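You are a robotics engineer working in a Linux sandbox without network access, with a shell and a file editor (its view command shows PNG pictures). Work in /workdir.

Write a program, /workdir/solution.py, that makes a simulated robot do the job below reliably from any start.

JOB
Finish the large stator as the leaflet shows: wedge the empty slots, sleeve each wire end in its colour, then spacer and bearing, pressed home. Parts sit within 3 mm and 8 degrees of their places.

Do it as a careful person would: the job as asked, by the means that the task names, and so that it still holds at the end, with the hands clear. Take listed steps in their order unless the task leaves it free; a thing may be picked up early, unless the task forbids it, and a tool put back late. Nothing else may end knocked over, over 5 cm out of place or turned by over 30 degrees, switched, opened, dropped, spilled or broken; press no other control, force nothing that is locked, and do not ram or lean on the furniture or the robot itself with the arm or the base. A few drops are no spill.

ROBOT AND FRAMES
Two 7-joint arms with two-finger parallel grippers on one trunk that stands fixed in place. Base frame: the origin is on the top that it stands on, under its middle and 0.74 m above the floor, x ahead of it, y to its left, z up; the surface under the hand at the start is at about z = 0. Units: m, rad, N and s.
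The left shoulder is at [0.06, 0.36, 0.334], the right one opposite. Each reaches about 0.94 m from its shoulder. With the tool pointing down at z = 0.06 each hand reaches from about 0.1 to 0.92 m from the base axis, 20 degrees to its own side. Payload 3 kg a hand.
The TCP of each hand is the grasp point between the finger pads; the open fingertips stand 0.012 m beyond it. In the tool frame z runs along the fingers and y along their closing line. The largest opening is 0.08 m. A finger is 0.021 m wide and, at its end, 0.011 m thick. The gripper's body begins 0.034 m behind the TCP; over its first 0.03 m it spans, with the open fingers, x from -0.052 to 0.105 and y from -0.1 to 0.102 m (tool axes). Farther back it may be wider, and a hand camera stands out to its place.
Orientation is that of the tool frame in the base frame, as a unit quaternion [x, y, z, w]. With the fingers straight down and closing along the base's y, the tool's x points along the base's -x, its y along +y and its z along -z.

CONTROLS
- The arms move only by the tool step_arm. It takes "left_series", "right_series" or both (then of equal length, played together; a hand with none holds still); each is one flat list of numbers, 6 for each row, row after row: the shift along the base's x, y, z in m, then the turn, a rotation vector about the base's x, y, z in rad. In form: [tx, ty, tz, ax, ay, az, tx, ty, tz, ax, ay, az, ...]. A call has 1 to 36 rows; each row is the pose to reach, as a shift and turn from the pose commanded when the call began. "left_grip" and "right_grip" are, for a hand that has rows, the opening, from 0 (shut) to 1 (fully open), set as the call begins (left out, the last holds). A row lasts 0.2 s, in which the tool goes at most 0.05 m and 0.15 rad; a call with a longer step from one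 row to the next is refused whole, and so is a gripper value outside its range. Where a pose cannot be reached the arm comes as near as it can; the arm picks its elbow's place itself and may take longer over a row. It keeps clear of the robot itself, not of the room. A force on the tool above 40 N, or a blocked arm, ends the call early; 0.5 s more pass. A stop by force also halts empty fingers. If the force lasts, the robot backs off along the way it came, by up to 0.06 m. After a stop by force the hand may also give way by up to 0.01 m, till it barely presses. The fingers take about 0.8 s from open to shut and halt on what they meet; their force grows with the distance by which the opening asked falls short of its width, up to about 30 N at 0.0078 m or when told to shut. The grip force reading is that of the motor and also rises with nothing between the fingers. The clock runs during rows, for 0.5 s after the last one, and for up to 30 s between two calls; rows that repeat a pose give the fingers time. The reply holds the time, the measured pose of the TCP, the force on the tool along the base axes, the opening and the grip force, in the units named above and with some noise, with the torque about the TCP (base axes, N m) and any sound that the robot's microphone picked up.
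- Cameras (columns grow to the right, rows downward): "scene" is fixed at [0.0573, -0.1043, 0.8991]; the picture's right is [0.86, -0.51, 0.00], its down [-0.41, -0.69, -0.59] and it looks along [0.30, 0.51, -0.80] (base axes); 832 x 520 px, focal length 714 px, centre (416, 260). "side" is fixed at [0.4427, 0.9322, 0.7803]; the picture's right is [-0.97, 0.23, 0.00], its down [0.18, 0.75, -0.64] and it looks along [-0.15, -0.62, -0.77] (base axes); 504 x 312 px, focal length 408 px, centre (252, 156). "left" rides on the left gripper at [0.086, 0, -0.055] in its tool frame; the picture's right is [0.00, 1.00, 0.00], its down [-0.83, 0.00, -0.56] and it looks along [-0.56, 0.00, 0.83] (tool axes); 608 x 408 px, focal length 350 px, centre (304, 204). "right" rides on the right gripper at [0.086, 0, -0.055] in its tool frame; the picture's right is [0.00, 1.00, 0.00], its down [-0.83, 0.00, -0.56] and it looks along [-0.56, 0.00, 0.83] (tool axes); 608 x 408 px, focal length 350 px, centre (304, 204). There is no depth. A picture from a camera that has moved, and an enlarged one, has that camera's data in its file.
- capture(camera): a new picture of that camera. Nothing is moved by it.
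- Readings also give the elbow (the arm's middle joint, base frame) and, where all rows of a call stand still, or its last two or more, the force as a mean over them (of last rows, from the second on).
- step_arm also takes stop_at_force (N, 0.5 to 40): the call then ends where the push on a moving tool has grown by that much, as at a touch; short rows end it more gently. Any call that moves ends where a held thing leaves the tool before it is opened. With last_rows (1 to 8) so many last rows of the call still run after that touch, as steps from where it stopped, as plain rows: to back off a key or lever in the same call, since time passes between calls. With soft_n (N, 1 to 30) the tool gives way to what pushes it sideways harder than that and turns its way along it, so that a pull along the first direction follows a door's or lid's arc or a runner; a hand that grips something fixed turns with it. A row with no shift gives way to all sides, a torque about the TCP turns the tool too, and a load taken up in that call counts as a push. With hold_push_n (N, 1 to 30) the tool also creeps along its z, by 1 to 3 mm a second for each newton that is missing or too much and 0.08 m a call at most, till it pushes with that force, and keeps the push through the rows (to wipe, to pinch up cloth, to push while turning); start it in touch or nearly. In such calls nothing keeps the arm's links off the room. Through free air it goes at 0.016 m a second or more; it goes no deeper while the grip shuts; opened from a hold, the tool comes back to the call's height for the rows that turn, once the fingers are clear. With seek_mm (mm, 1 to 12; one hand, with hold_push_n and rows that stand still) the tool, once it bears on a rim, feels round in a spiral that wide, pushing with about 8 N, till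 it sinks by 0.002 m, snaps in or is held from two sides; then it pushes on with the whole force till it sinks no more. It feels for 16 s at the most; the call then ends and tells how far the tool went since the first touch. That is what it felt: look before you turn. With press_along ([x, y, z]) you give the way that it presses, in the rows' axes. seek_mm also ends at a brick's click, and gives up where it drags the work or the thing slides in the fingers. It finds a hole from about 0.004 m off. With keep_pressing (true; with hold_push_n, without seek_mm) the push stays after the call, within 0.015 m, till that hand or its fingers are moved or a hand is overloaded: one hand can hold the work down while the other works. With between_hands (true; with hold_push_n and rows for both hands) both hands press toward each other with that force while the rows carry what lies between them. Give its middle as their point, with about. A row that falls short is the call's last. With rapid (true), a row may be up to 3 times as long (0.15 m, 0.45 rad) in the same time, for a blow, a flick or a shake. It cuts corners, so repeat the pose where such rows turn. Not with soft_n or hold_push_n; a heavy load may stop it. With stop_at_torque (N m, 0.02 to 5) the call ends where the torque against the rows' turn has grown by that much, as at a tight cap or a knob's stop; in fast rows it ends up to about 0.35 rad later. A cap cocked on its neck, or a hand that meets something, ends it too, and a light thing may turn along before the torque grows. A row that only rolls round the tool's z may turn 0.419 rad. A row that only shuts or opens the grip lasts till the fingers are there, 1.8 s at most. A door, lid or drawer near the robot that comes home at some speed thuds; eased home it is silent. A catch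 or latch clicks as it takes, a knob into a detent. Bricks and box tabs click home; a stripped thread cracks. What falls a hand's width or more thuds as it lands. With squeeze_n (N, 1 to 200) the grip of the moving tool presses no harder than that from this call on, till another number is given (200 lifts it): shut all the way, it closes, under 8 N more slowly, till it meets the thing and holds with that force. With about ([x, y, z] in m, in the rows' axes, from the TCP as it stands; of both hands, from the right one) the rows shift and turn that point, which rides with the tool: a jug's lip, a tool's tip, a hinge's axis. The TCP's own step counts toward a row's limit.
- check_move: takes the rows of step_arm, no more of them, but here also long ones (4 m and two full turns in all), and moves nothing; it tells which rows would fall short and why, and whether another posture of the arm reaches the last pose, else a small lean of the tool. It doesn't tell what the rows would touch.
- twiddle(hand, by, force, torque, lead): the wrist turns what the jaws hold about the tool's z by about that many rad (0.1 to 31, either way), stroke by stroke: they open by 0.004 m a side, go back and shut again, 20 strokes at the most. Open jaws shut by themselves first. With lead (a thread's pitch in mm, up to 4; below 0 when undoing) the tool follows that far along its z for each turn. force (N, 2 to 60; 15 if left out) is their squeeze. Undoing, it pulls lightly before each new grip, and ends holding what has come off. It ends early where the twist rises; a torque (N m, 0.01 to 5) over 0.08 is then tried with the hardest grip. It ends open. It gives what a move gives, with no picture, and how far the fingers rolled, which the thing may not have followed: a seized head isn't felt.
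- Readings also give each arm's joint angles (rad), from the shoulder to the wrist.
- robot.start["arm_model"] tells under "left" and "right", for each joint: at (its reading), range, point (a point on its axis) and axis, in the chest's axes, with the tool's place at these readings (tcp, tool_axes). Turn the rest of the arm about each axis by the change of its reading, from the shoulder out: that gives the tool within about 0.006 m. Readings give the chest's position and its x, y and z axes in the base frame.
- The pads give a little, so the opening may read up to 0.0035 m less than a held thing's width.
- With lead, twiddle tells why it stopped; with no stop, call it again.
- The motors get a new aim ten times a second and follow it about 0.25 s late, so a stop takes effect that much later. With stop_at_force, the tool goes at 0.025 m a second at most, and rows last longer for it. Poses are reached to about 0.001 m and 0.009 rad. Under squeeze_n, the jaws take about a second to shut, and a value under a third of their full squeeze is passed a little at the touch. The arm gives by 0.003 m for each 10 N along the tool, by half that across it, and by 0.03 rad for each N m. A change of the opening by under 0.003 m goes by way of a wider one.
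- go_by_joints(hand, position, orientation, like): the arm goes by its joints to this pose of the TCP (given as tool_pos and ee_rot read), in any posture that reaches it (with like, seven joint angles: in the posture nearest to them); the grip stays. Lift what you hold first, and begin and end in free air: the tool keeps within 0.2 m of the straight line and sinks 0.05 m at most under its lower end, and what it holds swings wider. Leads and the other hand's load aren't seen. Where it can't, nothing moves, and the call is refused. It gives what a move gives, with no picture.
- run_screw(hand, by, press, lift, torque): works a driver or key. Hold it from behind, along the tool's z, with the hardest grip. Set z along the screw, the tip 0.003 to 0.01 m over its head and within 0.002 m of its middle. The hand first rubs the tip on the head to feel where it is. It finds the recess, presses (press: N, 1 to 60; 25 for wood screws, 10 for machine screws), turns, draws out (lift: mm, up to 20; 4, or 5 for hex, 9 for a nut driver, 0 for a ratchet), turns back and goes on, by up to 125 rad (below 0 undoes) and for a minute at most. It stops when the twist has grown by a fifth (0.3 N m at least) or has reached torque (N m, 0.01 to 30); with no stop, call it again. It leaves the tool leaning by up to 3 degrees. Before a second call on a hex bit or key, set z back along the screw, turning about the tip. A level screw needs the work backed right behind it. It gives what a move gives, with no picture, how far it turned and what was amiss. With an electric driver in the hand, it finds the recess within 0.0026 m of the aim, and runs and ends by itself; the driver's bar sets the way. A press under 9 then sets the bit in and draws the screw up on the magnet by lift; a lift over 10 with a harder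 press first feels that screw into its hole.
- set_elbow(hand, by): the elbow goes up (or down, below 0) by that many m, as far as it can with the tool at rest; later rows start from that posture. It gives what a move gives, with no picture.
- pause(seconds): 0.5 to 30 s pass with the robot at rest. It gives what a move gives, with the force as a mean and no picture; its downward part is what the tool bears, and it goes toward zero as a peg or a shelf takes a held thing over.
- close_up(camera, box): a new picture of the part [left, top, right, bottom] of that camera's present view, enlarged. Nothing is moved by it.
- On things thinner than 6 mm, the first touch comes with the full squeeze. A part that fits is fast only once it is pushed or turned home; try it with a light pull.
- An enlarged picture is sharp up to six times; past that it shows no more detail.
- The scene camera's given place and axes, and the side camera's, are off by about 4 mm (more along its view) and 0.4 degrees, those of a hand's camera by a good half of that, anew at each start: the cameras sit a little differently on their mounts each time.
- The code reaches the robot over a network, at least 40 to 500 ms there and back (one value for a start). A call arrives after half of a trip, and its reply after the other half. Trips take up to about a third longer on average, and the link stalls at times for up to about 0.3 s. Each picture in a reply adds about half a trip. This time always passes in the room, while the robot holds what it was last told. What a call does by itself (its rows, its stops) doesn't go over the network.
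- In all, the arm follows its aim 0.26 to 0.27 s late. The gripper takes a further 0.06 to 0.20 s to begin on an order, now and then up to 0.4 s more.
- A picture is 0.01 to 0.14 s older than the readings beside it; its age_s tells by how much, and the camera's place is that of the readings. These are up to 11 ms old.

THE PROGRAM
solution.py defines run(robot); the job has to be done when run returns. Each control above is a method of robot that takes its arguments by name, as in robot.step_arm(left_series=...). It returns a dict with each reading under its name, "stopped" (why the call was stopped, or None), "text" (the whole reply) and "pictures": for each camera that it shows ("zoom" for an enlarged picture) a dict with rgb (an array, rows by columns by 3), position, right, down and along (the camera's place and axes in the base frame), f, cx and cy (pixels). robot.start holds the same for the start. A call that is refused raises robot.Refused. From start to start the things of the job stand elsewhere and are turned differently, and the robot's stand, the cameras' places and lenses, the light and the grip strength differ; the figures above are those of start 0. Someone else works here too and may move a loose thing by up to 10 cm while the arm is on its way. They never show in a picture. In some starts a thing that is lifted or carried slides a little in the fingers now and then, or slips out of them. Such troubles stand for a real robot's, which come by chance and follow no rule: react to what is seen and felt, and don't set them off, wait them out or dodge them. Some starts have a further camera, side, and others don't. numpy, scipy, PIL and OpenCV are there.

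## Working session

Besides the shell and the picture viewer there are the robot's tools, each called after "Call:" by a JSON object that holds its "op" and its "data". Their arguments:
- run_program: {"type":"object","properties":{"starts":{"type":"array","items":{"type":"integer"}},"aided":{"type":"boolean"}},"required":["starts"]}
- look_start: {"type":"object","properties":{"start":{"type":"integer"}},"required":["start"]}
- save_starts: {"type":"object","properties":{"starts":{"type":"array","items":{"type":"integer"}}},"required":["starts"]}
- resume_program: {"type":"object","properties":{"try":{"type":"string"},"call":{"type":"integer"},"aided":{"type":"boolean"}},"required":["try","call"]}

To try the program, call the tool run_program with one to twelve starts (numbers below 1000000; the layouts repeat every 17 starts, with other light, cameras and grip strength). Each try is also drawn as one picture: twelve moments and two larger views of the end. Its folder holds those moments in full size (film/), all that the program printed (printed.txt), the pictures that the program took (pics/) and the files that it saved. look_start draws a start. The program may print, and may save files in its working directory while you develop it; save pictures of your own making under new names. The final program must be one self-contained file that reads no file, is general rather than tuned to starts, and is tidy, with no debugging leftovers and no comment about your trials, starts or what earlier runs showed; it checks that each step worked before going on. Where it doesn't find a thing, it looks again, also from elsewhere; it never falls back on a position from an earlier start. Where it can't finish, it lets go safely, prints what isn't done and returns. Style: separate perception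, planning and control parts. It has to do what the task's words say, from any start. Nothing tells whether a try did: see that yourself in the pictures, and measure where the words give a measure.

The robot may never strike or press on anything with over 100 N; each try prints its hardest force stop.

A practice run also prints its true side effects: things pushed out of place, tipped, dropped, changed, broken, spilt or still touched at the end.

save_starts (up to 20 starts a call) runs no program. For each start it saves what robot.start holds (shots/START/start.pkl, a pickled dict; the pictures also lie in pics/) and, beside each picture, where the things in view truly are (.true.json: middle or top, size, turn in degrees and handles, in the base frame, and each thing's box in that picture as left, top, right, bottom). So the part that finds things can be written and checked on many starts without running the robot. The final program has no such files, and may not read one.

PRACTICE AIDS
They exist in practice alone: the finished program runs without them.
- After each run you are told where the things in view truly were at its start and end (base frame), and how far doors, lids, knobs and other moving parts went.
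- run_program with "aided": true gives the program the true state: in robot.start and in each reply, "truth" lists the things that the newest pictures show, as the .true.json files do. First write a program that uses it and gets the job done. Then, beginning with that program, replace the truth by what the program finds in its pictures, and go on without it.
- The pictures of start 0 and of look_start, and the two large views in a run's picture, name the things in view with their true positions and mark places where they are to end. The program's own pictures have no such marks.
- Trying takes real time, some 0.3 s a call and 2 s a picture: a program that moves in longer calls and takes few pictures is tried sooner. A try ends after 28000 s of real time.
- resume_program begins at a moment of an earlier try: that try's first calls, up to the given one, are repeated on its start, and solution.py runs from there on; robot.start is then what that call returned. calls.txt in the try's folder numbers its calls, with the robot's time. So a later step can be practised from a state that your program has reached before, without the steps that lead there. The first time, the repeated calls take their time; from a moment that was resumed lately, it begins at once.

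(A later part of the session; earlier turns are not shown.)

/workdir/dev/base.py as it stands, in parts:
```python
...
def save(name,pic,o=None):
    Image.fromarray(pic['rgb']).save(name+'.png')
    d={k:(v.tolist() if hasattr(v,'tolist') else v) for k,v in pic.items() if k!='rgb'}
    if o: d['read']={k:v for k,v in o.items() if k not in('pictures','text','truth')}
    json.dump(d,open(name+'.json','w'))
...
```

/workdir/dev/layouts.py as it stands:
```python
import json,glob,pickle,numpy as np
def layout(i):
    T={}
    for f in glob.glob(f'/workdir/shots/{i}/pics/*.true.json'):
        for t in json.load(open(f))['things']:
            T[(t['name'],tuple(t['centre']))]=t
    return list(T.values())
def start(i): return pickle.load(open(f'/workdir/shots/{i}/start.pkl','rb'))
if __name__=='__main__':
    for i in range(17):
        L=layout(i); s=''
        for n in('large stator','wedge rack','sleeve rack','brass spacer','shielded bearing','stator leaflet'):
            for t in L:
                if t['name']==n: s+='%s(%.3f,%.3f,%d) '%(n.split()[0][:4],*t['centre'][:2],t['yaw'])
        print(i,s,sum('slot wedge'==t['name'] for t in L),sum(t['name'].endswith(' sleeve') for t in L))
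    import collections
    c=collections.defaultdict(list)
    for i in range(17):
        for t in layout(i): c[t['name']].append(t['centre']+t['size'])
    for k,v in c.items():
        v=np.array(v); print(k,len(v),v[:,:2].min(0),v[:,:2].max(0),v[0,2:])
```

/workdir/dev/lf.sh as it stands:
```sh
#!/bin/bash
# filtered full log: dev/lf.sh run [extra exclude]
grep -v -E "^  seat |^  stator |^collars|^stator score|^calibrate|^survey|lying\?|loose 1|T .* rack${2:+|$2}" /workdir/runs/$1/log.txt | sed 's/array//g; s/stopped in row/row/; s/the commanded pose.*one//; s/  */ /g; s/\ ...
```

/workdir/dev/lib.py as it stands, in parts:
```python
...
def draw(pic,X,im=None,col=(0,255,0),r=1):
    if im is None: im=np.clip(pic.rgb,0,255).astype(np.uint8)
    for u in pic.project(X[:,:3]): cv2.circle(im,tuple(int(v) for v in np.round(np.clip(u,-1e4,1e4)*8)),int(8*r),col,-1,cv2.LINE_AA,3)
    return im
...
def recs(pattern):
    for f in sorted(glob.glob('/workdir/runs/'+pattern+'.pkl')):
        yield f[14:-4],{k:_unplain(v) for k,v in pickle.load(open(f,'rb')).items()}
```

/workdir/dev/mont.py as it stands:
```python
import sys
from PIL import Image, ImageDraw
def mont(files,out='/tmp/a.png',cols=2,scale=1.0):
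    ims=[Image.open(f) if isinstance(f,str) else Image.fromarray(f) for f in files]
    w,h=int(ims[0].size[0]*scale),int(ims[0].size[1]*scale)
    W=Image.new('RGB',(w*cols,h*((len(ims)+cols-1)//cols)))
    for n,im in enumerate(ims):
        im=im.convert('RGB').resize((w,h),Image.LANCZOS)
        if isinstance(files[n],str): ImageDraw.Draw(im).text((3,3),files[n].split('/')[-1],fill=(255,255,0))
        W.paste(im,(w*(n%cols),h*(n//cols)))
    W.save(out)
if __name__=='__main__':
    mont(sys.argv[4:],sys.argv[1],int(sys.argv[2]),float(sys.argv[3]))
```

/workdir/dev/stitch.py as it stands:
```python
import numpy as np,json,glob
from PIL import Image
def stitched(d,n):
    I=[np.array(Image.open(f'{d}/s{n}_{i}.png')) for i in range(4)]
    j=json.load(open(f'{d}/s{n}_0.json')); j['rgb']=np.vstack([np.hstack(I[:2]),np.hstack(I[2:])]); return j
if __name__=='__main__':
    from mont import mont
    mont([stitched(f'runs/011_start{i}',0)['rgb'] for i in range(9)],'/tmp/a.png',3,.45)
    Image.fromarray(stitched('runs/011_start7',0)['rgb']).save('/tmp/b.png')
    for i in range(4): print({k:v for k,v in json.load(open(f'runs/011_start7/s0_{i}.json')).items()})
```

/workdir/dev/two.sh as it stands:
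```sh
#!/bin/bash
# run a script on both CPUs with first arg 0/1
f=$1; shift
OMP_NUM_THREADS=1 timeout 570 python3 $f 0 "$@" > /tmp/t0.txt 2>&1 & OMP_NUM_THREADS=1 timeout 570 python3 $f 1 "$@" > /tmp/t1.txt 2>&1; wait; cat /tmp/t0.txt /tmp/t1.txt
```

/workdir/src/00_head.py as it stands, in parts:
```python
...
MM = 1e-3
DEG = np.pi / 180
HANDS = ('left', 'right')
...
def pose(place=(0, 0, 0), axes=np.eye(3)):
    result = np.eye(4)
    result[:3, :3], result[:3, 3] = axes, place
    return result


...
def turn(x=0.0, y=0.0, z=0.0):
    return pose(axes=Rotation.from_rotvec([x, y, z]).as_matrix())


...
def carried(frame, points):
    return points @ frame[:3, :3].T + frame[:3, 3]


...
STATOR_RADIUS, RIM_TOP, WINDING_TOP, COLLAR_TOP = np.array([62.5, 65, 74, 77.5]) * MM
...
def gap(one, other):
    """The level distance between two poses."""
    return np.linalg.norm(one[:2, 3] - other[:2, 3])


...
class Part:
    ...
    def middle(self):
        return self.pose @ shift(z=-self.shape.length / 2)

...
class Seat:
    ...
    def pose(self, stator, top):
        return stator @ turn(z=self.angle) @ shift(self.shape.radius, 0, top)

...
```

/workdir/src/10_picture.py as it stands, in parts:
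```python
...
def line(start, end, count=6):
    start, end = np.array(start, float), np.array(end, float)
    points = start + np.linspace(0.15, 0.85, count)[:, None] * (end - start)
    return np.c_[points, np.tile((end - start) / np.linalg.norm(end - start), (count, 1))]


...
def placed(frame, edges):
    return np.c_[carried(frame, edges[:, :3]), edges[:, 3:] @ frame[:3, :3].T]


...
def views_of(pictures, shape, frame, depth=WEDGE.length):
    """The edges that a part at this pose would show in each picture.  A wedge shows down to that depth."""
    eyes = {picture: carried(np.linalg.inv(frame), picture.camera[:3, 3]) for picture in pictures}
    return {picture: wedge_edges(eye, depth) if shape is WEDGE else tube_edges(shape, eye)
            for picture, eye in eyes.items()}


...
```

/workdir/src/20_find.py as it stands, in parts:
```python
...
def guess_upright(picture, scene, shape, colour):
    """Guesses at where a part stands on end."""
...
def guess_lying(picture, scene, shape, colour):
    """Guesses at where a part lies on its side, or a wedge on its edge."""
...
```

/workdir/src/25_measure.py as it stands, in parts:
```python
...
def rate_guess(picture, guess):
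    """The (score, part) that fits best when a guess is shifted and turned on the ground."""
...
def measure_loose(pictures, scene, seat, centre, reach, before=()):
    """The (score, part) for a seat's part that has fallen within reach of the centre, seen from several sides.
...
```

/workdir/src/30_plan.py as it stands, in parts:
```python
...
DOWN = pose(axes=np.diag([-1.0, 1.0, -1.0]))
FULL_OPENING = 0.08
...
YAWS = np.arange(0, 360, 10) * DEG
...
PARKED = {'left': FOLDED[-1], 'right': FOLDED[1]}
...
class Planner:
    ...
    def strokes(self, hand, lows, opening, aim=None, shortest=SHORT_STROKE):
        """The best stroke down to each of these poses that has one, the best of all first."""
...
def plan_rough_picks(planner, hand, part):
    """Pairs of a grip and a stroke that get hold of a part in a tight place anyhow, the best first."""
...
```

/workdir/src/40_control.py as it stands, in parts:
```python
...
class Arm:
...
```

```bash
cd /workdir; for s in 1 0 3; do echo == $s; W=200 dev/lf.sh 047_start$s '^  held|pose-aim|TRUE-est|^  pick err|^  entry|^  down|refused|other posture|T .*sleeve.* 0$|aside'; done
```

```text
== 1
STRESS {'white': 1, 'red': 1, 'steel': 1}
 wedge at 270 degrees left 1.84 tilt 18 18 w 3 t 48.6
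 part white 0.9 1.0 [0.93 -1.28 -0.] [0.2 -0.21 -0.1]
 part white 0.9 1.0 [-0.14 -0.03 0.14] [0.33 -0.37 -0.03]
 width 0.002 [0. -0.4 0.]
FORCED DROP white [0.351 0.449 0.18]
 T slot wedge [0.344, 0.438, 0.078] 119.0 90
SETBACK wedge at 270 degrees forced t 106.9 tcp [0.351 0.449 0.18] w 0.0496
 loose 4 white 0.91 settled 0.64 [0.344 0.438 0.078] axis [-0.87 -0.49 -0.01] y [-0.46 0.8 0.38]
 T slot wedge [0.344, 0.438, 0.078] 119.0 90
RELOCATE wedge at 270 degrees right 9.68 tilt 28 28 w 11 side t 143.9
SETBACK wedge at 270 degrees the arm gets to no place from where to see the stator t 208.2 tcp [0.341 0.371 0.282] w 0.0801
 loose 4 white 0.91 settled 0.62 [0.344 0.438 0.078] axis [-0.87 -0.49 -0.] y [-0.45 0.81 0.37]
 T slot wedge [0.344, 0.438, 0.078] 119.0 90
RELOCATE wedge at 270 degrees right 9.68 tilt 28 28 w 11 side t 251.8
SETBACK wedge at 270 degrees the arm gets to no place from where to see the stator t 320.9 tcp [0.341 0.371 0.282] w 0.0801
 loose 4 white 0.91 settled 0.62 [0.344 0.438 0.078] axis [-0.87 -0.49 -0.] y [-0.45 0.81 0.38]
 T slot wedge [0.344, 0.438, 0.078] 119.0 90
RELOCATE wedge at 270 degrees right 9.68 tilt 28 28 w 11 side t 364.7
SETBACK wedge at 270 degrees the arm gets to no place from where to see the stator t 433.5 tcp [0.342 0.372 0.283] w 0.0801
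 loose 4 white 0.92 settled 0.65 [0.344 0.438 0.078] axis [-0.87 -0.49 -0.02] y [-0.46 0.79 0.4]
 T slot wedge [0.344, 0.438, 0.078] 119.0 90
RELOCATE wedge at 270 degrees right 9.53 tilt 25 25 w 11 side t 479.6
SETBACK wedge at 270 degrees the arm gets to no place from where to see the stator t 548.6 tcp [0.342 0.372 0.282] w 0.0801
 loose 4 white 0.91 settled 0.62 [0.344 0.438 0.078] axis [-0.87 -0.49 -0.] y [-0.45 0.81 0.37]
 T slot wedge [0.344, 0.438, 0.078] 119.0 90
RELOCATE wedge at 270 degrees right 9.68 tilt 28 28 w 11 side t 588.4
SETBACK wedge at 270 degrees the arm gets to no place from where to see the stator t 640.6 tcp [0.341 0.371 0.283] w 0.0801
 loose 4 white 0.9 settled 0.61 [0.344 0.438 0.078] axis [-0.87 -0.5 -0.01] y [-0.47 0.8 0.37]
 T slot wedge [0.344, 0.438, 0.078] 119.0 90
RELOCATE wedge at 270 degrees right 9.68 tilt 28 28 w 11 side t 681.6
SETBACK wedge at 270 degrees the arm gets to no place from where to see the stator t 737.0 tcp [0.341 0.371 0.282] w 0.0801
 loose 4 white 0.92 settled 0.62 [0.344 0.438 0.078] axis [-0.88 -0.48 -0.02] y [-0.45 0.8 0.39]
 T slot wedge [0.344, 0.438, 0.078] 119.0 90
RELOCATE wedge at 270 degrees right 9.68 tilt 28 28 w 11 side t 778.7
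SETBACK wedge at 270 degrees the arm gets to no place from where to see the stator t 836.3 tcp [0.342 0.372 0.283] w 0.0801
 loose 4 white 0.92 settled 0.63 [0.344 0.438 0.078] axis [-0.87 -0.48 -0.03] y [-0.46 0.8 0.39]
 T slot wedge [0.344, 0.438, 0.078] 119.0 90
RELOCATE wedge at 270 degrees right 9.68 tilt 28 28 w 11 side t 877.0
SETBACK wedge at 270 degrees the arm gets to no place from where to see the stator t 933.0 tcp [0.342 0.371 0.282] w 0.0801
END ['wedge at 270 degrees', 'red sleeve', 'brass spacer', 'steel bearing'] t 937.7
== 0
STRESS {'white': 1, 'blue': 1, 'steel': 1}
 wedge at 90 degrees left 1.77 tilt 12 12 w 3 t 44.3
 part white 0.86 1.0 [2.98 0.02 0.] [-0.21 0.3 1.16]
 part white 0.84 1.0 [0.37 -0.08 0.7] [0.06 -0.19 -1.]
 width 0.0022 [-0.2 -0.6 -0.8]
FORCED DROP white [0.367 0.434 0.18]
 HEARD heard: thud t 99.8
 T slot wedge [0.355, 0.435, 0.012] 101.0 90
SETBACK wedge at 90 degrees forced t 101.0 tcp [0.367 0.434 0.18] w 0.0498
 loose 4 white 0.04 settled 0.0 [0.41 0.388 0.07] axis [-0.36 0.92 -0.16] y [-0.04 0.15 0.99]
 guesses [(0.64, 'L', ([0.292, 0.397])), (0.53, 'L', ([0.343, 0.448])), (0.5, 'L', ([0.297, 0.371])), (0.47, 'L', ([0.306, 0.344]))]
 loose 3 white 0.12 settled 0.03 [0.302 0.387 0.022] axis [-0.1 -0.92 0.39] y [0.29 0.35 0.89]
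 loose 3 white 0.09 settled 0.0 [0.338 0.446 0.005] axis [0.7 0.15 0.7] y [-0.71 0.12 0.69]
 guesses [(0.84, 'L', ([0.355, 0.433])), (0.76, 'U', ([0.372, 0.504])), (0.65, 'L', ([0.401, 0.516])), (0.61, 'L', ([0.393, 0.495]))]
 loose 3 white 0.84 settled 0.0 [0.355 0.435 0.018] axis [0.86 0.19 0.47] y [-0.47 -0.03 0.88]
 T slot wedge [0.355, 0.435, 0.012] 101.0 90
SETBACK wedge at 90 degrees neither hand can bring the part there t 259.1 tcp [0.361 0.434 0.18] w 0.0798
 loose 4 white 0.05 settled 0.0 [0.389 0.329 0.062] axis [-0.12 -0.52 0.85] y [0.75 0.52 0.42]
 guesses [(0.65, 'L', ([0.544, 0.515])), (0.65, 'L', ([0.544, 0.514])), (0.61, 'L', ([0.545, 0.482])), (0.6, 'L', ([0.545, 0.477]))]
 loose 3 white 0.65 settled 0.13 [0.542 0.516 0.013] axis [-0.08 -0.97 0.23] y [-0.19 0.24 0.95]
 T slot wedge [0.355, 0.435, 0.012] 101.0 90
SETBACK wedge at 90 degrees neither hand can bring the part there t 390.0 tcp [0.511 0.543 0.18] w 0.0798
 loose 4 white 0.04 settled -0.01 [0.408 0.389 0.072] axis [0.23 -0.93 0.3] y [0.11 0.33 0.94]
 guesses [(0.62, 'L', ([0.292, 0.396])), (0.52, 'L', ([0.291, 0.397])), (0.51, 'L', ([0.343, 0.448])), (0.5, 'U', ([0.42, 0.371]))]
 loose 3 white 0.09 settled 0.0 [0.299 0.4 -0.] axis [0. -1. 0.] y [0.28 0. 0.96]
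 loose 3 white 0.11 settled 0.05 [0.301 0.388 0.023] axis [-0.06 -0.97 0.25] y [0.2 0.23 0.95]
 guesses [(0.88, 'L', ([0.355, 0.434])), (0.76, 'U', ([0.372, 0.504])), (0.66, 'L', ([0.401, 0.516])), (0.59, 'U', ([0.303, 0.387]))]
 loose 3 white 0.86 settled 0.0 [0.355 0.434 0.012] axis [0.98 0.19 0.02] y [-0.03 0.04 1.]
 T slot wedge [0.355, 0.435, 0.012] 101.0 90
SETBACK wedge at 90 degrees neither hand can bring the part there t 583.3 tcp [0.36 0.434 0.179] w 0.0798
 loose 4 white 0.02 settled 0.0 [0.407 0.391 0.065] axis [0.07 -0.84 -0.53] y [0.09 -0.52 0.85]
 guesses [(0.65, 'L', ([0.544, 0.513])), (0.63, 'L', ([0.543, 0.515])), (0.61, 'L', ([0.542, 0.485])), (0.6, 'L', ([0.292, 0.397]))]
 loose 3 white 0.64 settled 0.0 [0.54 0.502 0.018] axis [0.03 0.99 -0.11] y [-0.53 0.11 0.84]
 T slot wedge [0.355, 0.435, 0.012] 101.0 90
RELOCATE wedge at 90 degrees left 14.93 tilt 53 53 w 28 t 687.3
 part white 0.26 0.1 [-2.65 6.41 0.] [0.14 -0.03 2.78]
SETBACK wedge at 90 degrees the part is not where it was seen t 726.9 tcp [0.537 0.502 0.083] w 0.0386
 loose 4 white 0.02 settled -0.0 [0.343 0.337 0.069] axis [-0.82 0.47 -0.33] y [-0.3 0.14 0.94]
 guesses [(0.66, 'L', ([0.543, 0.518])), (0.61, 'L', ([0.542, 0.49])), (0.59, 'L', ([0.542, 0.477])), (0.57, 'L', ([0.291, 0.397]))]
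 loose 3 white 0.62 settled 0.0 [0.538 0.508 0.022] axis [-0.01 1. -0.03] y [-0.56 0.02 0.83]
 T slot wedge [0.355, 0.435, 0.012] 101.0 90
RELOCATE wedge at 90 degrees left 16.45 tilt 54 54 w 28 t 809.3
 part white 0.26 0.52 [2.85 -6.44 0.] [-0.47 0.02 0.69]
SETBACK wedge at 90 degrees the part is not where it was seen t 850.4 tcp [0.535 0.508 0.085] w 0.0381
 loose 4 white 0.02 settled 0.0 [0.368 0.333 0.069] axis [0.85 0.11 -0.51] y [0.52 -0.31 0.79]
 guesses [(0.58, 'L', ([0.291, 0.397])), (0.58, 'L', ([0.417, 0.4])), (0.54, 'L', ([0.342, 0.449])), (0.53, 'L', ([0.402, 0.293]))]
 loose 3 white 0.09 settled 0.03 [0.294 0.394 0.016] axis [-0.1 -0.99 0.11] y [-0.78 0.14 0.61]
 loose 3 white 0.17 settled 0.06 [0.407 0.406 0.02] axis [0.29 -0.69 0.66] y [-0.2 0.64 0.75]
 guesses [(0.86, 'L', ([0.354, 0.434])), (0.75, 'U', ([0.372, 0.504])), (0.63, 'L', ([0.4, 0.517])), (0.61, 'L', ([0.391, 0.492]))]
 loose 3 white 0.83 settled 0.0 [0.355 0.435 0.017] axis [0.87 0.2 0.46] y [-0.46 -0.03 0.89]
 T slot wedge [0.355, 0.435, 0.012] 101.0 90
SETBACK wedge at 90 degrees neither hand can bring the part there t 994.0 tcp [0.359 0.435 0.18] w 0.08
 blue sleeve left 1.24 tilt 0 0 w 7 t 1055.9
 part blue 0.78 1.0 [1.24 -1.94 0.] [0.95 -0.1 -0.]
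 part blue 0.71 1.0 [-0.05 -0.57 0.67] [0.41 -0.08 -0.]
 width 0.0058 [-0.2 -0.3 -0.2]
FORCED DROP blue [0.388 0.331 0.18]
 T blue sleeve [0.409, 0.305, 0.009] -144.0 90
 T slot wedge [0.355, 0.435, 0.012] 101.0 90
SETBACK blue sleeve forced t 1087.5 tcp [0.389 0.331 0.18] w 0.0498
 loose 4 blue 0.05 settled 0.0 [0.39 0.31 0.074] axis [-0.38 0.24 0.89] y [-0.51 -0.86 0.01]
 guesses [(0.53, 'L', ([0.409, 0.304])), (0.29, 'L', ([0.404, 0.311])), (0.21, 'U', ([0.414, 0.292])), (0.11, 'L', ([0.415, 0.296]))]
 loose 3 blue 0.64 settled 0.62 [0.409 0.304 0.009] axis [-0.58 0.82 0.01] y [-0.82 -0.58 0.04]
 T blue sleeve [0.409, 0.305, 0.009] -144.0 90
 T slot wedge [0.355, 0.435, 0.012] 101.0 90
 blue sleeve left 5.92 tilt -25 65 w 7 side t 1152.9
 part blue 0.75 1.0 [0.61 0.43 0.] [-0. -0. 0.2]
 part blue 0.77 1.0 [-0.39 0.4 -0.49] [-0. -0. -0.03]
 width 0.0057 [0.2 0.3 4.8]
 brass spacer left 1.74 tilt 18 18 w 22 t 1215.6
 part brass 0.86 1.0 [2.21 1.59 -0.] [-0. 0. -0.]
 part brass 0.82 1.0 [0.12 0.08 -0.3] [-0. 0. 0.]
 width 0.0207 [0.2 -0.5 0.]
press brass spacer 0.27 True False tilt 18
 steel bearing left 1.74 tilt 12 12 w 32 t 1276.6
 part steel 0.85 1.0 [1.12 0.21 -0.] [-0. 0. 0.]
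 part steel 0.8 1.0 [-0.06 0.02 0.26] [0. 0. -0.]
 width 0.0307 [0. -0.3 -0.2]
FORCED DROP steel [0.371 0.365 0.181]
 T blue sleeve [0.386, 0.344, 0.094] -66.0 180
 T slot wedge [0.355, 0.435, 0.012] 101.0 90
SETBACK steel bearing forced t 1302.9 tcp [0.371 0.365 0.182] w 0.0498
END ['wedge at 90 degrees', 'steel bearing'] t 1307.9
== 3
STRESS {'white': 1, 'yellow': 1, 'brass': 1}
 wedge at 270 degrees right 4.03 tilt -6 -6 w 3 t 53.3
 part white 0.94 1.0 [0.73 0.34 0.] [-0.33 0.35 0.04]
 part white 0.9 1.0 [0.2 0. 0.21] [-0.13 -0.16 0.09]
 width 0.0021 [0.6 0.7 0.4]
FORCED DROP white [0.288 0.1 0.181]
 T slot wedge [0.289, 0.125, 0.073] -14.0 57
SETBACK wedge at 270 degrees forced t 155.0 tcp [0.289 0.1 0.181] w 0.0504
 loose 4 white 0.8 settled 0.34 [0.289 0.124 0.073] axis [-0.83 0.13 0.55] y [-0.19 -0.98 -0.05]
 T slot wedge [0.289, 0.125, 0.073] -14.0 57
RELOCATE wedge at 270 degrees left 7.81 tilt 1 1 w 11 t 205.6
 part white 0.52 0.95 [-2.87 1.29 -0.] [0.98 -0.28 -1.44]
 part white 0.45 0.95 [0.17 -0.13 1.17] [0.09 -0.03 0.14]
 width 0.0062 [-0.6 0.1 14.7]
SETBACK wedge at 270 degrees the grip missed t 286.2 tcp [0.287 0.126 0.096] w 0.0311
 loose 4 white 0.8 settled 0.34 [0.289 0.119 0.074] axis [-0.78 0.35 0.52] y [0.3 0.94 -0.19]
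 T slot wedge [0.289, 0.119, 0.074] 0.0 58
RELOCATE wedge at 270 degrees right 11.09 tilt 5 5 w 28 t 337.5
 part white 0.66 1.0 [0.14 -0.01 -0.] [1.19 -0.05 -1.22]
 part white 0.66 1.0 [-0.45 -0.14 -0.38] [0.02 -0. 0.03]
 width 0.0 [0. 0.5 0.1]
SETBACK wedge at 270 degrees the grip missed t 419.7 tcp [0.287 0.115 0.09] w 0.0474
 loose 4 white 0.61 settled 0.12 [0.299 0.108 0.067] axis [-0.65 0.76 -0.05] y [0.76 0.65 0.]
 T slot wedge [0.299, 0.109, 0.067] -46.0 90
SETBACK wedge at 270 degrees neither hand can bring the part there t 474.8 tcp [0.317 0.114 0.188] w 0.0799
 loose 4 white 0.61 settled 0.25 [0.299 0.109 0.067] axis [-0.66 0.75 -0.04] y [-0.75 -0.66 0.03]
 T slot wedge [0.299, 0.109, 0.067] -46.0 90
SETBACK wedge at 270 degrees neither hand can bring the part there t 574.8 tcp [0.319 0.113 0.188] w 0.0799
 loose 4 white 0.6 settled 0.13 [0.299 0.108 0.068] axis [-0.65 0.75 -0.06] y [-0.76 -0.65 0.05]
 T slot wedge [0.299, 0.109, 0.067] -46.0 90
SETBACK wedge at 270 degrees neither hand can bring the part there t 662.1 tcp [0.317 0.114 0.188] w 0.0799
 loose 4 white 0.59 settled 0.25 [0.299 0.108 0.068] axis [-0.65 0.76 -0.] y [-0.72 -0.61 0.32]
 T slot wedge [0.299, 0.109, 0.067] -46.0 90
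SETBACK wedge at 270 degrees neither hand can bring the part there t 744.7 tcp [0.318 0.112 0.188] w 0.0799
 yellow sleeve left 0.49 tilt 0 0 w 7 t 827.4
 part yellow 0.78 1.0 [-2.32 0.01 0.] [-1.79 -0.65 -0.]
 part yellow 0.68 1.0 [0.18 -0.61 -0.79] [-0.34 -0.05 -0.]
 width 0.0058 [0.8 0.3 -0.2]
FORCED DROP yellow [0.28 0.077 0.181]
 HEARD heard: thud t 862.6
 T yellow sleeve [0.229, 0.004, 0.003] -46.0 90
 T slot wedge [0.299, 0.109, 0.067] -48.0 90
SETBACK yellow sleeve forced t 864.0 tcp [0.28 0.078 0.181] w 0.0504
 loose 4 yellow 0.02 settled 0.0 [0.339 0.179 0.069] axis [-0.4 -0.6 0.7] y [0.81 -0.58 -0.03]
 guesses [(0.62, 'L', ([0.229, 0.003])), (0.44, 'U', ([0.227, 0.006])), (0.33, 'U', ([0.235, 0.011])), (0.23, 'L', ([0.234, 0.008]))]
 loose 3 yellow 0.74 settled 0.73 [0.229 0.004 0.003] axis [-0.72 -0.7 -0.] y [0.7 -0.72 -0.]
 T yellow sleeve [0.229, 0.004, 0.003] -46.0 90
 T slot wedge [0.299, 0.109, 0.067] -48.0 90
RELOCATE yellow sleeve left 4.74 tilt 3 3 w 7 side t 943.6
 part yellow 0.73 1.0 [0.39 0.3 0.] [-0. 0. -0.06]
 part yellow 0.63 1.0 [0.02 0.03 -0.04] [-0. 0. 0.32]
 width 0.0056 [0.3 0.1 1.7]
 put err [-0.21 0.51 -2.17] [0.1 0.2 0.8]
 yellow sleeve left 3.65 tilt 45 -45 w 7 side t 1018.8
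 part yellow 0.85 1.0 [1.5 -0.81 -0.01] [-0. 0. -0.1]
 part yellow 0.8 1.0 [-0.3 0.15 -0.65] [-0. 0. -0.05]
 width 0.0056 [1.3 0.6 0.6]
 brass spacer left 1.03 tilt 6 6 w 22 t 1076.4
 part brass 0.84 1.0 [0.82 0.47 0.] [-0. 0. 0.]
 part brass 0.77 1.0 [-0.1 0.03 0.17] [-0. 0. 0.]
 width 0.021 [-0.9 0.5 -0.4]
FORCED DROP brass [0.317 0.125 0.18]
 T slot wedge [0.299, 0.109, 0.067] -48.0 90
 T brass spacer [0.483, -0.371, 0.011] 97.0 90
SETBACK brass spacer forced t 1111.3 tcp [0.317 0.125 0.18] w 0.0499
END ['wedge at 270 degrees', 'brass spacer'] t 1120.6
```

```bash
cd /workdir; for s in 5 7 9; do echo == $s; W=200 dev/lf.sh 047_start$s '^  held|pose-aim|TRUE-est|^  pick err|^  entry|^  down|refused|other posture|aside|^  part|^  width'; done
```

```text
== 5
STRESS {'white': 1, 'blue': 1, 'brass': 1}
 wedge at 270 degrees left 1.25 tilt 0 0 w 11 t 49.2
FORCED DROP white [0.389 0.182 0.181]
 HEARD heard: thud, thud t 106.5
 T slot wedge [0.425, 0.212, 0.014] -101.0 180
SETBACK wedge at 270 degrees forced t 107.7 tcp [0.389 0.182 0.181] w 0.0502
 loose 4 white 0.06 settled 0.04 [0.393 0.228 0.078] axis [-0.72 0.28 0.64] y [0.6 -0.2 0.77]
 guesses [(0.73, 'U', ([0.323, 0.309])), (0.64, 'U', ([0.342, 0.343])), (0.59, 'L', ([0.294, 0.146])), (0.57, 'L', ([0.535, -0.055]))]
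 loose 3 white 0.72 settled 0.14 [0.322 0.31 0.02] axis [-0.03 0. 1.] y [-0.88 0.46 -0.03]
 T slot wedge [0.425, 0.212, 0.014] -101.0 180
 wedge at 270 degrees left 3.01 tilt 30 30 w 11 t 204.6
 blue sleeve left 0.29 tilt 0 0 w 7 t 264.4
FORCED DROP blue [0.395 0.131 0.181]
 HEARD heard: thud t 292.2
 T blue sleeve [0.528, -0.04, 0.003] -142.0 90
 T slot wedge [0.425, 0.212, 0.014] -101.0 180
SETBACK blue sleeve forced t 293.4 tcp [0.395 0.13 0.182] w 0.0496
 loose 4 blue 0.03 settled 0.0 [0.384 0.125 0.07] axis [0.68 0.5 0.54] y [-0.58 0.81 -0.01]
 guesses [(0.43, 'L', ([0.529, -0.04])), (0.31, 'U', ([0.521, -0.03]))]
 loose 3 blue 0.56 settled 0.56 [0.528 -0.04 0.003] axis [-0.62 0.79 0.01] y [-0.79 -0.62 -0.01]
 T blue sleeve [0.528, -0.04, 0.003] -142.0 90
 T slot wedge [0.425, 0.212, 0.014] -101.0 180
SETBACK blue sleeve neither hand can bring the part there t 376.1 tcp [0.506 -0.077 0.18] w 0.0796
 loose 4 blue 0.02 settled 0.0 [0.347 0.176 0.108] axis [0.53 -0.48 0.7] y [0.67 0.74 0.]
 guesses [(0.44, 'L', ([0.528, -0.039])), (0.31, 'U', ([0.522, -0.029]))]
 loose 3 blue 0.51 settled 0.56 [0.528 -0.039 0.003] axis [-0.6 0.8 -0.03] y [-0.8 -0.6 0.03]
 T blue sleeve [0.528, -0.04, 0.003] -142.0 90
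 T slot wedge [0.425, 0.212, 0.014] -101.0 180
SETBACK blue sleeve neither hand can bring the part there t 481.6 tcp [0.507 -0.075 0.18] w 0.0796
 loose 4 blue 0.02 settled 0.0 [0.376 0.172 0.112] axis [-0.71 0.09 0.7] y [-0.15 -0.99 -0.03]
 guesses [(0.42, 'L', ([0.528, -0.04])), (0.34, 'U', ([0.521, -0.028]))]
 loose 3 blue 0.54 settled 0.54 [0.528 -0.04 0.004] axis [-0.61 0.79 0.03] y [-0.79 -0.61 0.]
 T blue sleeve [0.528, -0.04, 0.003] -142.0 90
 T slot wedge [0.425, 0.212, 0.014] -101.0 180
SETBACK blue sleeve neither hand can bring the part there t 592.5 tcp [0.506 -0.077 0.18] w 0.0796
 loose 4 blue 0.02 settled 0.0 [0.384 0.124 0.07] axis [0.67 0.49 0.56] y [-0.58 0.81 -0.01]
 guesses [(0.38, 'L', ([0.529, -0.04])), (0.33, 'U', ([0.523, -0.029]))]
 loose 3 blue 0.56 settled 0.55 [0.528 -0.04 0.003] axis [-0.62 0.79 0.02] y [-0.79 -0.62 -0.01]
 T blue sleeve [0.528, -0.04, 0.003] -142.0 90
 T slot wedge [0.425, 0.212, 0.014] -101.0 180
SETBACK blue sleeve neither hand can bring the part there t 695.5 tcp [0.507 -0.077 0.18] w 0.0796
 loose 4 blue 0.02 settled 0.0 [0.375 0.173 0.113] axis [-0.69 -0.07 0.72] y [0.14 -0.99 0.04]
 guesses [(0.49, 'L', ([0.527, -0.042])), (0.31, 'U', ([0.521, -0.031])), (0.25, 'L', ([0.522, -0.036]))]
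 loose 3 blue 0.41 settled 0.39 [0.528 -0.039 0.002] axis [0.6 -0.8 0.02] y [0.8 0.6 0.01]
 guesses [(0.18, 'L', ([0.292, 0.123])), (0.0, 'L', ([0.355, 0.225])), (0.0, 'L', ([0.376, 0.226]))]
 guesses [(0.53, 'L', ([0.527, -0.041])), (0.3, 'U', ([0.526, -0.045])), (0.21, 'U', ([0.518, -0.032])), (0.06, 'L', ([0.524, -0.031]))]
 loose 3 blue 0.57 settled 0.6 [0.528 -0.039 0.003] axis [0.58 -0.81 0.06] y [0.81 0.58 0.02]
 T blue sleeve [0.528, -0.04, 0.003] -142.0 90
 T slot wedge [0.425, 0.212, 0.014] -101.0 180
SETBACK blue sleeve neither hand can bring the part there t 820.3 tcp [0.506 -0.077 0.18] w 0.0796
 brass spacer left 0.63 tilt 0 0 w 22 t 878.8
 STOP row 7 (left hand): the held thing left the tool; [0.472 0.256 0.135] [0.47 0.256 0.18]
SETBACK brass spacer the part slipped out of the fingers t 911.3 tcp [0.472 0.256 0.135] w 0.0
 brass spacer left 0.62 tilt 0 0 w 22 t 948.7
press brass spacer -0.0 True False tilt 0
END ['blue sleeve'] t 1058.7
== 7
STRESS {'white': 1, 'red': 1, 'brass': 1}
 wedge at 270 degrees right 3.33 tilt 0 0 w 11 t 48.5
FORCED DROP white [0.311 0.116 0.18]
 T slot wedge [0.297, 0.084, 0.005] -91.0 103
SETBACK wedge at 270 degrees forced t 152.8 tcp [0.311 0.116 0.18] w 0.0505
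 loose 4 white 0.06 settled 0.01 [0.287 0.11 0.066] axis [-0.01 -0.35 0.94] y [-0.95 0.29 0.1]
 guesses [(0.63, 'L', ([0.297, 0.083])), (0.56, 'L', ([0.244, 0.187])), (0.55, 'L', ([0.257, 0.208])), (0.51, 'L', ([0.239, 0.146]))]
 loose 3 white 0.78 settled 0.45 [0.298 0.084 0.005] axis [0.19 -0.96 -0.2] y [-0.93 -0.25 0.26]
 T slot wedge [0.297, 0.084, 0.005] -91.0 103
RELOCATE wedge at 270 degrees left 6.29 tilt 44 44 w 11 t 262.3
 put err [-0.27 0.26 -2.85] [0.6 0.3 0.6]
 wedge at 270 degrees left 3.94 tilt 45 -45 w 11 side t 342.9
 red sleeve left 1.84 tilt -18 -18 w 7 t 395.4
FORCED DROP red [0.277 0.182 0.18]
SETBACK red sleeve forced t 426.8 tcp [0.277 0.182 0.18] w 0.0499
 loose 4 red 0.6 settled 0.6 [0.277 0.183 0.09] axis [0.01 0.01 1.] y [0.87 -0.5 -0.]
SETBACK red sleeve neither hand can bring the part there t 469.5 tcp [0.295 0.141 0.184] w 0.0801
 loose 4 red 0.59 settled 0.59 [0.277 0.183 0.09] axis [0.01 0. 1.] y [-0. 1. -0.]
SETBACK red sleeve neither hand can bring the part there t 550.6 tcp [0.295 0.141 0.184] w 0.0801
 loose 4 red 0.62 settled 0.62 [0.277 0.183 0.09] axis [0. 0. 1.] y [-0. 1. -0.]
 red sleeve left 8.03 tilt 40 40 w 7 t 627.9
RELOCATE brass spacer right 10.44 tilt -31 -31 w 22 t 693.4
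 put err [0.86 0.47 -2.26] [0.3 -0.3 0.5]
 brass spacer right 0.26 tilt 0 0 w 22 t 762.6
FORCED DROP brass [0.313 0.162 0.181]
 T brass spacer [0.312, 0.155, 0.076] 12.0 90
SETBACK brass spacer forced t 790.9 tcp [0.313 0.162 0.181] w 0.0494
 loose 4 brass 0.38 settled 0.05 [0.312 0.154 0.076] axis [0.21 -0.98 -0.01] y [0.98 0.21 -0.]
 guesses [(0.59, 'L', ([0.363, 0.109])), (0.5, 'U', ([0.359, 0.233])), (0.39, 'U', ([0.268, 0.233])), (0.38, 'U', ([0.345, 0.34]))]
 loose 3 brass 0.22 settled 0.14 [0.362 0.108 0.005] axis [0.98 -0.03 -0.19] y [0.03 1. -0.]
 loose 3 brass 0.26 settled 0.23 [0.358 0.234 0.008] axis [-0.02 -0.06 1.] y [0.87 -0.49 -0.01]
 guesses [(0.68, 'U', ([0.35, 0.343])), (0.57, 'L', ([0.363, 0.229])), (0.34, 'L', ([0.363, 0.206])), (0.34, 'U', ([0.357, 0.239]))]
 loose 3 brass 0.4 settled 0.34 [0.347 0.346 0.007] axis [0.18 0.04 0.98] y [-0.48 0.88 0.05]
 loose 3 brass 0.31 settled 0.14 [0.357 0.233 0.005] axis [0.12 0.45 0.89] y [-0.02 0.89 -0.45]
 guesses [(0.71, 'U', ([0.348, 0.342])), (0.48, 'L', ([0.347, 0.343])), (0.43, 'L', ([0.296, 0.397])), (0.41, 'L', ([0.364, 0.225]))]
 loose 3 brass 0.36 settled 0.32 [0.346 0.346 0.005] axis [0.31 0.09 0.95] y [-0.03 1. -0.08]
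 loose 3 brass 0.34 settled 0.29 [0.347 0.348 -0.001] axis [-0.06 -0.22 0.97] y [1. -0.02 0.06]
 guesses [(0.61, 'U', ([0.35, 0.342])), (0.47, 'L', ([0.108, 0.109])), (0.33, 'L', ([0.282, 0.296])), (0.3, 'L', ([0.259, 0.221]))]
 loose 3 brass 0.45 settled 0.43 [0.348 0.341 0.011] axis [-0.14 0.06 0.99] y [-0.86 0.48 -0.15]
 no route left [1.33, -0.429, -0.012, 2.908, 0.103, 1.0, 0.209] [-0.624, 1.486, 1.791, 2.894, -1.337, 1.542, -2.262]
 loose 2 brass 0.47 settled 0.24 [0.105 0.119 0.01] axis [0.57 -0.82 0.09] y [0.82 0.57 -0.03]
 T brass spacer [0.312, 0.155, 0.076] 12.0 90
SETBACK brass spacer neither hand can bring the part there t 1039.8 tcp [0.112 0.104 0.18] w 0.0798
 loose 4 brass 0.39 settled -0.0 [0.312 0.154 0.076] axis [0.21 -0.98 -0.01] y [0.98 0.21 -0.]
 guesses [(0.59, 'L', ([0.363, 0.116])), (0.51, 'U', ([0.359, 0.234])), (0.37, 'U', ([0.268, 0.233])), (0.37, 'U', ([0.306, 0.301]))]
 loose 3 brass 0.24 settled 0.13 [0.362 0.108 0.005] axis [0.98 -0.03 -0.2] y [0.03 1. -0.]
 loose 3 brass 0.26 settled 0.21 [0.357 0.234 0.004] axis [0.27 0.02 0.96] y [0.81 0.53 -0.24]
 guesses [(0.55, 'L', ([0.363, 0.233])), (0.55, 'U', ([0.35, 0.342])), (0.49, 'L', ([0.363, 0.205])), (0.32, 'U', ([0.358, 0.24]))]
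 loose 3 brass 0.28 settled 0.24 [0.363 0.233 0.008] axis [1. -0.04 -0.08] y [0.04 1. -0.]
 loose 3 brass 0.41 settled 0.25 [0.346 0.344 -0.] axis [0.22 -0.36 0.91] y [0.87 0.5 -0.01]
 guesses [(0.52, 'U', ([0.347, 0.343])), (0.5, 'L', ([0.363, 0.12])), (0.46, 'L', ([0.351, 0.345])), (0.45, 'L', ([0.295, 0.399]))]
 loose 3 brass 0.48 settled 0.41 [0.347 0.341 0.008] axis [0.19 -0.11 0.98] y [0.85 0.52 -0.11]
 T brass spacer [0.312, 0.155, 0.076] 12.0 90
RELOCATE brass spacer left 2.43 tilt 20 20 w 22 t 1252.6
SETBACK brass spacer the part is not where it was seen t 1285.3 tcp [0.345 0.341 0.07] w 0.0315
 loose 4 brass 0.36 settled 0.05 [0.312 0.154 0.076] axis [0.21 -0.98 -0.] y [0.98 0.21 -0.]
 guesses [(0.48, 'U', ([0.358, 0.233])), (0.4, 'U', ([0.268, 0.233])), (0.37, 'L', ([0.426, 0.328])), (0.36, 'U', ([0.344, 0.341]))]
 loose 3 brass 0.23 settled 0.21 [0.358 0.234 0.006] axis [0.21 -0.03 0.98] y [0.86 -0.47 -0.2]
 loose 3 brass 0.28 settled 0.22 [0.263 0.234 -0.001] axis [-0.13 0.03 0.99] y [0.86 0.51 0.1]
 guesses [(0.68, 'U', ([0.346, 0.344])), (0.62, 'L', ([0.363, 0.231])), (0.4, 'L', ([0.363, 0.206])), (0.35, 'U', ([0.359, 0.24]))]
 loose 3 brass 0.41 settled 0.35 [0.345 0.342 0.004] axis [0.29 -0.03 0.96] y [0.01 1. 0.03]
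 loose 3 brass 0.29 settled 0.26 [0.362 0.232 0.008] axis [1. -0.02 -0.09] y [0.02 1. -0.]
 guesses [(0.51, 'U', ([0.347, 0.344])), (0.44, 'L', ([0.347, 0.345])), (0.4, 'L', ([0.295, 0.397])), (0.34, 'U', ([0.358, 0.105]))]
 loose 3 brass 0.35 settled 0.32 [0.346 0.342 0.006] axis [-0.08 -0.24 0.97] y [0.87 0.45 0.19]
 loose 3 brass 0.41 settled 0.37 [0.347 0.342 0.008] axis [0.16 -0.11 0.98] y [0.02 0.99 0.11]
 guesses [(0.6, 'U', ([0.35, 0.342])), (0.47, 'L', ([0.109, 0.109])), (0.32, 'L', ([0.26, 0.221])), (0.28, 'U', ([0.264, 0.235]))]
 loose 3 brass 0.25 settled 0.24 [0.348 0.341 0.005] axis [-0.05 -0.01 1.] y [-0.86 -0.5 -0.05]
 loose 3 brass 0.32 settled 0.05 [0.101 0.101 0.009] axis [-0.59 0.8 -0.13] y [-0.8 -0.6 0.01]
 T brass spacer [0.312, 0.155, 0.076] 12.0 90
RELOCATE brass spacer left 16.79 tilt 2 2 w 22 t 1551.2
 put err [0.43 -0.37 0.54] [0. 0. 1.2]
 loose 4 brass 0.36 settled 0.05 [0.312 0.154 0.076] axis [0.21 -0.98 -0.] y [0.98 0.21 -0.]
 guesses [(0.6, 'L', ([0.313, -0.085])), (0.6, 'L', ([0.313, -0.085])), (0.51, 'U', ([0.358, 0.233])), (0.5, 'L', ([0.363, 0.114]))]
 loose 3 brass 0.6 settled 0.69 [0.312 -0.084 0.012] axis [0.86 0.5 -0.] y [-0.5 0.86 0.]
 T brass spacer [0.312, -0.084, 0.011] 120.0 90
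 brass spacer left 7.74 tilt 35 -55 w 22 side t 1655.2
press brass spacer 0.13 True False tilt -18
END [] t 1771.1
== 9
STRESS {'white': 1, 'yellow': 1, 'brass': 1}
 wedge at 90 degrees left 1.9 tilt 18 18 w 11 t 48.3
FORCED DROP white [0.36 0.43 0.18]
SETBACK wedge at 90 degrees forced t 106.8 tcp [0.36 0.431 0.18] w 0.05
 loose 4 white 0.53 settled 0.0 [0.359 0.43 0.079] axis [-0. -0.01 1.] y [-1. 0.02 -0.]
 wedge at 90 degrees left 1.48 tilt 12 12 w 3 t 146.5
 yellow sleeve left 1.9 tilt 12 12 w 7 t 213.4
FORCED DROP yellow [0.337 0.332 0.18]
 T slot wedge [0.36, 0.425, 0.059] -90.0 3
SETBACK yellow sleeve forced t 243.8 tcp [0.337 0.332 0.18] w 0.0499
 loose 4 yellow 0.61 settled 0.61 [0.337 0.332 0.089] axis [-0. -0. 1.] y [0. 1. 0.]
 T slot wedge [0.36, 0.425, 0.059] -90.0 3
SETBACK yellow sleeve neither hand can bring the part there t 284.2 tcp [0.365 0.339 0.184] w 0.0801
 loose 4 yellow 0.62 settled 0.61 [0.338 0.332 0.09] axis [0. -0. 1.] y [0. 1. 0.]
 T slot wedge [0.36, 0.425, 0.059] -90.0 3
SETBACK yellow sleeve neither hand can bring the part there t 368.9 tcp [0.366 0.337 0.184] w 0.0801
 loose 4 yellow 0.63 settled 0.62 [0.338 0.332 0.09] axis [-0. 0. 1.] y [0. 1. -0.]
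 T slot wedge [0.36, 0.425, 0.059] -90.0 3
 yellow sleeve left 5.83 tilt 40 40 w 7 t 449.8
 brass spacer left 1.27 tilt 12 12 w 22 t 512.4
FORCED DROP brass [0.378 0.401 0.183]
 HEARD heard: thud t 540.4
 T slot wedge [0.36, 0.425, 0.059] -90.0 3
SETBACK brass spacer forced t 541.6 tcp [0.379 0.401 0.183] w 0.0497
 loose 4 brass 0.79 settled 0.79 [0.364 0.415 0.08] axis [0.01 0. 1.] y [-0.87 0.5 0.01]
 T slot wedge [0.36, 0.425, 0.059] -90.0 3
 brass spacer left 3.53 tilt 6 6 w 22 t 579.1
press brass spacer -0.01 True False tilt 18
END [] t 696.9
```

```bash
cd /workdir; cat > dev/t_a.py <<'EOF'
exec(open('/workdir/dev/lib.py').read())
log=lambda *a:None
n,r=next(recs('047_start1/r*_top')); sc=r['scene']; seat=[s for s in sc.seats if s.colour=='white'][0]
s,part=measure_loose(r['pictures'],sc,seat,sc.stator[:3,3]+[0,0,.09],np.array([64,64,26])*MM,r['before']); print(s,part.middle[:3,3],part.leaning)
sc.parts=[p for p in sc.parts]+[part]
st=start(1); pl=Planner(st,sc); pl.postures.update(left=np.array([0,-.7,0,2.5,0,1.2,0]),right=PARKED['right'])
class R: start=st
for hand in HANDS:
    P=plan_rough_picks(pl,hand,part); print(hand,[(round(g.cost+p.cost,1),round(g.width,3)) for g,p in P[:3]])
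cam=Arm(R,'right',pl).camera
pt=sc.stator[:3,3]+[0,0,RIM_TOP]
for d in (.33,.27,.24,.21):
  for tilt in (-25,-12,0,20):
    back = pose(-carried(cam, np.array([0, 0, d])))
    tools = [pose(pt) @ turn(z=yaw) @ turn(y=tilt*DEG) @ DOWN @ back for yaw in YAWS[::2]]
    S=pl.strokes('right',tools,FULL_OPENING,shortest=0); print(d,tilt,sorted((s.index*20,round(s.cost,1)) for s in S))
EOF
python3 dev/t_a.py; grep -c . runs/047_start1/log.txt; grep -E "refused|no route|other post" runs/047_start1/log.txt | head
```

```text
0.9119543106766308 [0.344 0.438 0.078] False
left [(6.2, 0.011), (6.3, 0.011), (6.4, 0.011)]
right [(2.9, 0.011), (3.1, 0.011), (3.2, 0.011)]
0.33 -25 [(80, 0.2), (100, 0.2), (120, 0.3)]
0.33 -12 [(80, 0.2), (100, 0.2), (120, 0.4)]
0.33 0 [(80, 3.0)]
0.33 20 []
0.27 -25 [(80, 0.3), (100, 0.3), (120, 0.3)]
0.27 -12 [(80, 0.6), (100, 0.2), (120, 1.5)]
0.27 0 []
0.27 20 []
0.24 -25 [(80, 0.3), (100, 0.3), (120, 0.3)]
0.24 -12 [(80, 0.5), (100, 0.3)]
0.24 0 []
0.24 20 []
0.21 -25 [(60, 4.5), (80, 0.3), (100, 0.3), (120, 0.6)]
0.21 -12 [(60, 3.0), (80, 0.9), (100, 1.3)]
0.21 0 []
0.21 20 []
125
```

```bash
cd /workdir; cat > dev/t_b.py <<'EOF'
exec(open('/workdir/dev/lib.py').read())
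log=lambda *a:None
k=0
for n,r in recs('047_start[057]/r*_search'):
    sc,p,seat=r['scene'],r['picture'],r['seat']
    if seat.colour!='white': continue
    k+=1
    if k%2!=int(sys.argv[1]): continue
    G=guess_lying(p,sc,seat.shape,seat.colour)+guess_upright(p,sc,seat.shape,seat.colour)
    F=sorted((rate_guess(p,g) for g in G),key=lambda f:-f[0])
    print(n,[(round(s,2),round(carried(np.linalg.inv(sc.leaflet),g.middle[:3,3])[0]*1e3,1),round(gap(g.middle,sc.stator)*1e3)) for s,g in F[:8]],flush=True)
    if k==3:
        im=None
        for s,g in F[:6]: im=draw(p,placed(g.pose,views_of([p],g.shape,g.pose,g.plain)[p]),im,(255,0,0))
        im=draw(p,placed(sc.leaflet,line((0,-.3,0),(0,.3,0),60)),im); Image.fromarray(im).save('/tmp/b.png')
EOF
dev/two.sh dev/t_b.py
```

```text
047_start0/r022_search [(0.84, -185.7, 64), (0.76, -166.8, 135), (0.65, -137.8, 152), (0.6, -239.0, 59), (0.6, -146.1, 129), (0.51, -123.3, 68), (0.5, -120.1, 63), (0.5, -94.5, 104)]
047_start0/r044_search [(0.62, -249.6, 73), (0.54, -198.1, 80), (0.52, -251.4, 75), (0.51, -197.5, 80), (0.5, -80.4, 118), (0.46, -120.5, 155), (0.46, -122.0, 148), (0.44, -236.5, 59)]
047_start0/r060_search [(0.65, 0.5, 233), (0.64, 0.5, 234), (0.61, -0.5, 216), (0.6, -251.5, 74), (0.58, -0.3, 211), (0.53, -79.5, 117), (0.52, -200.3, 80), (0.52, -82.1, 115)]
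047_start0/r084_search [(0.61, -252.0, 74), (0.56, -126.3, 64), (0.54, -201.3, 81), (0.52, -141.1, 87), (0.52, -201.9, 82), (0.49, -80.4, 116), (0.48, -81.7, 114), (0.47, -134.9, 62)]
047_start5/r017_search [(0.73, -196.1, 144), (0.64, -177.2, 174), (0.63, 15.9, 286), (0.58, -225.5, 71), (0.52, -91.9, 79), (0.49, -214.0, 59), (0.48, -173.9, 74), (0.48, -159.0, 76)]
047_start0/r017_search [(0.63, -250.0, 73), (0.53, -197.8, 80), (0.53, -80.8, 117), (0.52, -82.2, 115), (0.5, -245.7, 63), (0.47, -237.0, 59), (0.46, -132.3, 64), (0.45, -159.9, 77)]
047_start0/r033_search [(0.65, 1.3, 235), (0.65, 1.3, 234), (0.61, 1.5, 219), (0.6, 1.6, 214), (0.59, -250.5, 73), (0.52, -199.8, 80), (0.49, -252.5, 70), (0.47, -79.9, 117)]
047_start0/r049_search [(0.88, -186.5, 65), (0.76, -166.9, 135), (0.66, -137.9, 152), (0.58, -239.6, 60), (0.56, -249.5, 67), (0.51, -122.4, 69), (0.48, -94.0, 106), (0.47, -254.1, 77)]
047_start0/r072_search [(0.66, 3.7, 236), (0.61, 1.9, 218), (0.59, 1.9, 211), (0.57, -251.1, 74), (0.52, -199.0, 82), (0.48, -253.7, 71), (0.45, -133.7, 62), (0.45, -142.7, 87)]
047_start0/r089_search [(0.87, -188.8, 65), (0.75, -171.3, 135), (0.63, -142.8, 152), (0.61, -151.6, 126), (0.54, -241.1, 60), (0.53, -250.1, 67), (0.52, -175.2, 86), (0.52, -123.0, 69)]
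047_start7/r021_search [(0.63, -131.3, 87), (0.56, -178.8, 68), (0.55, -165.5, 66), (0.51, -136.6, 120), (0.51, -186.7, 76), (0.5, -170.3, 63), (0.5, -170.3, 63), (0.47, -187.8, 77)]
```

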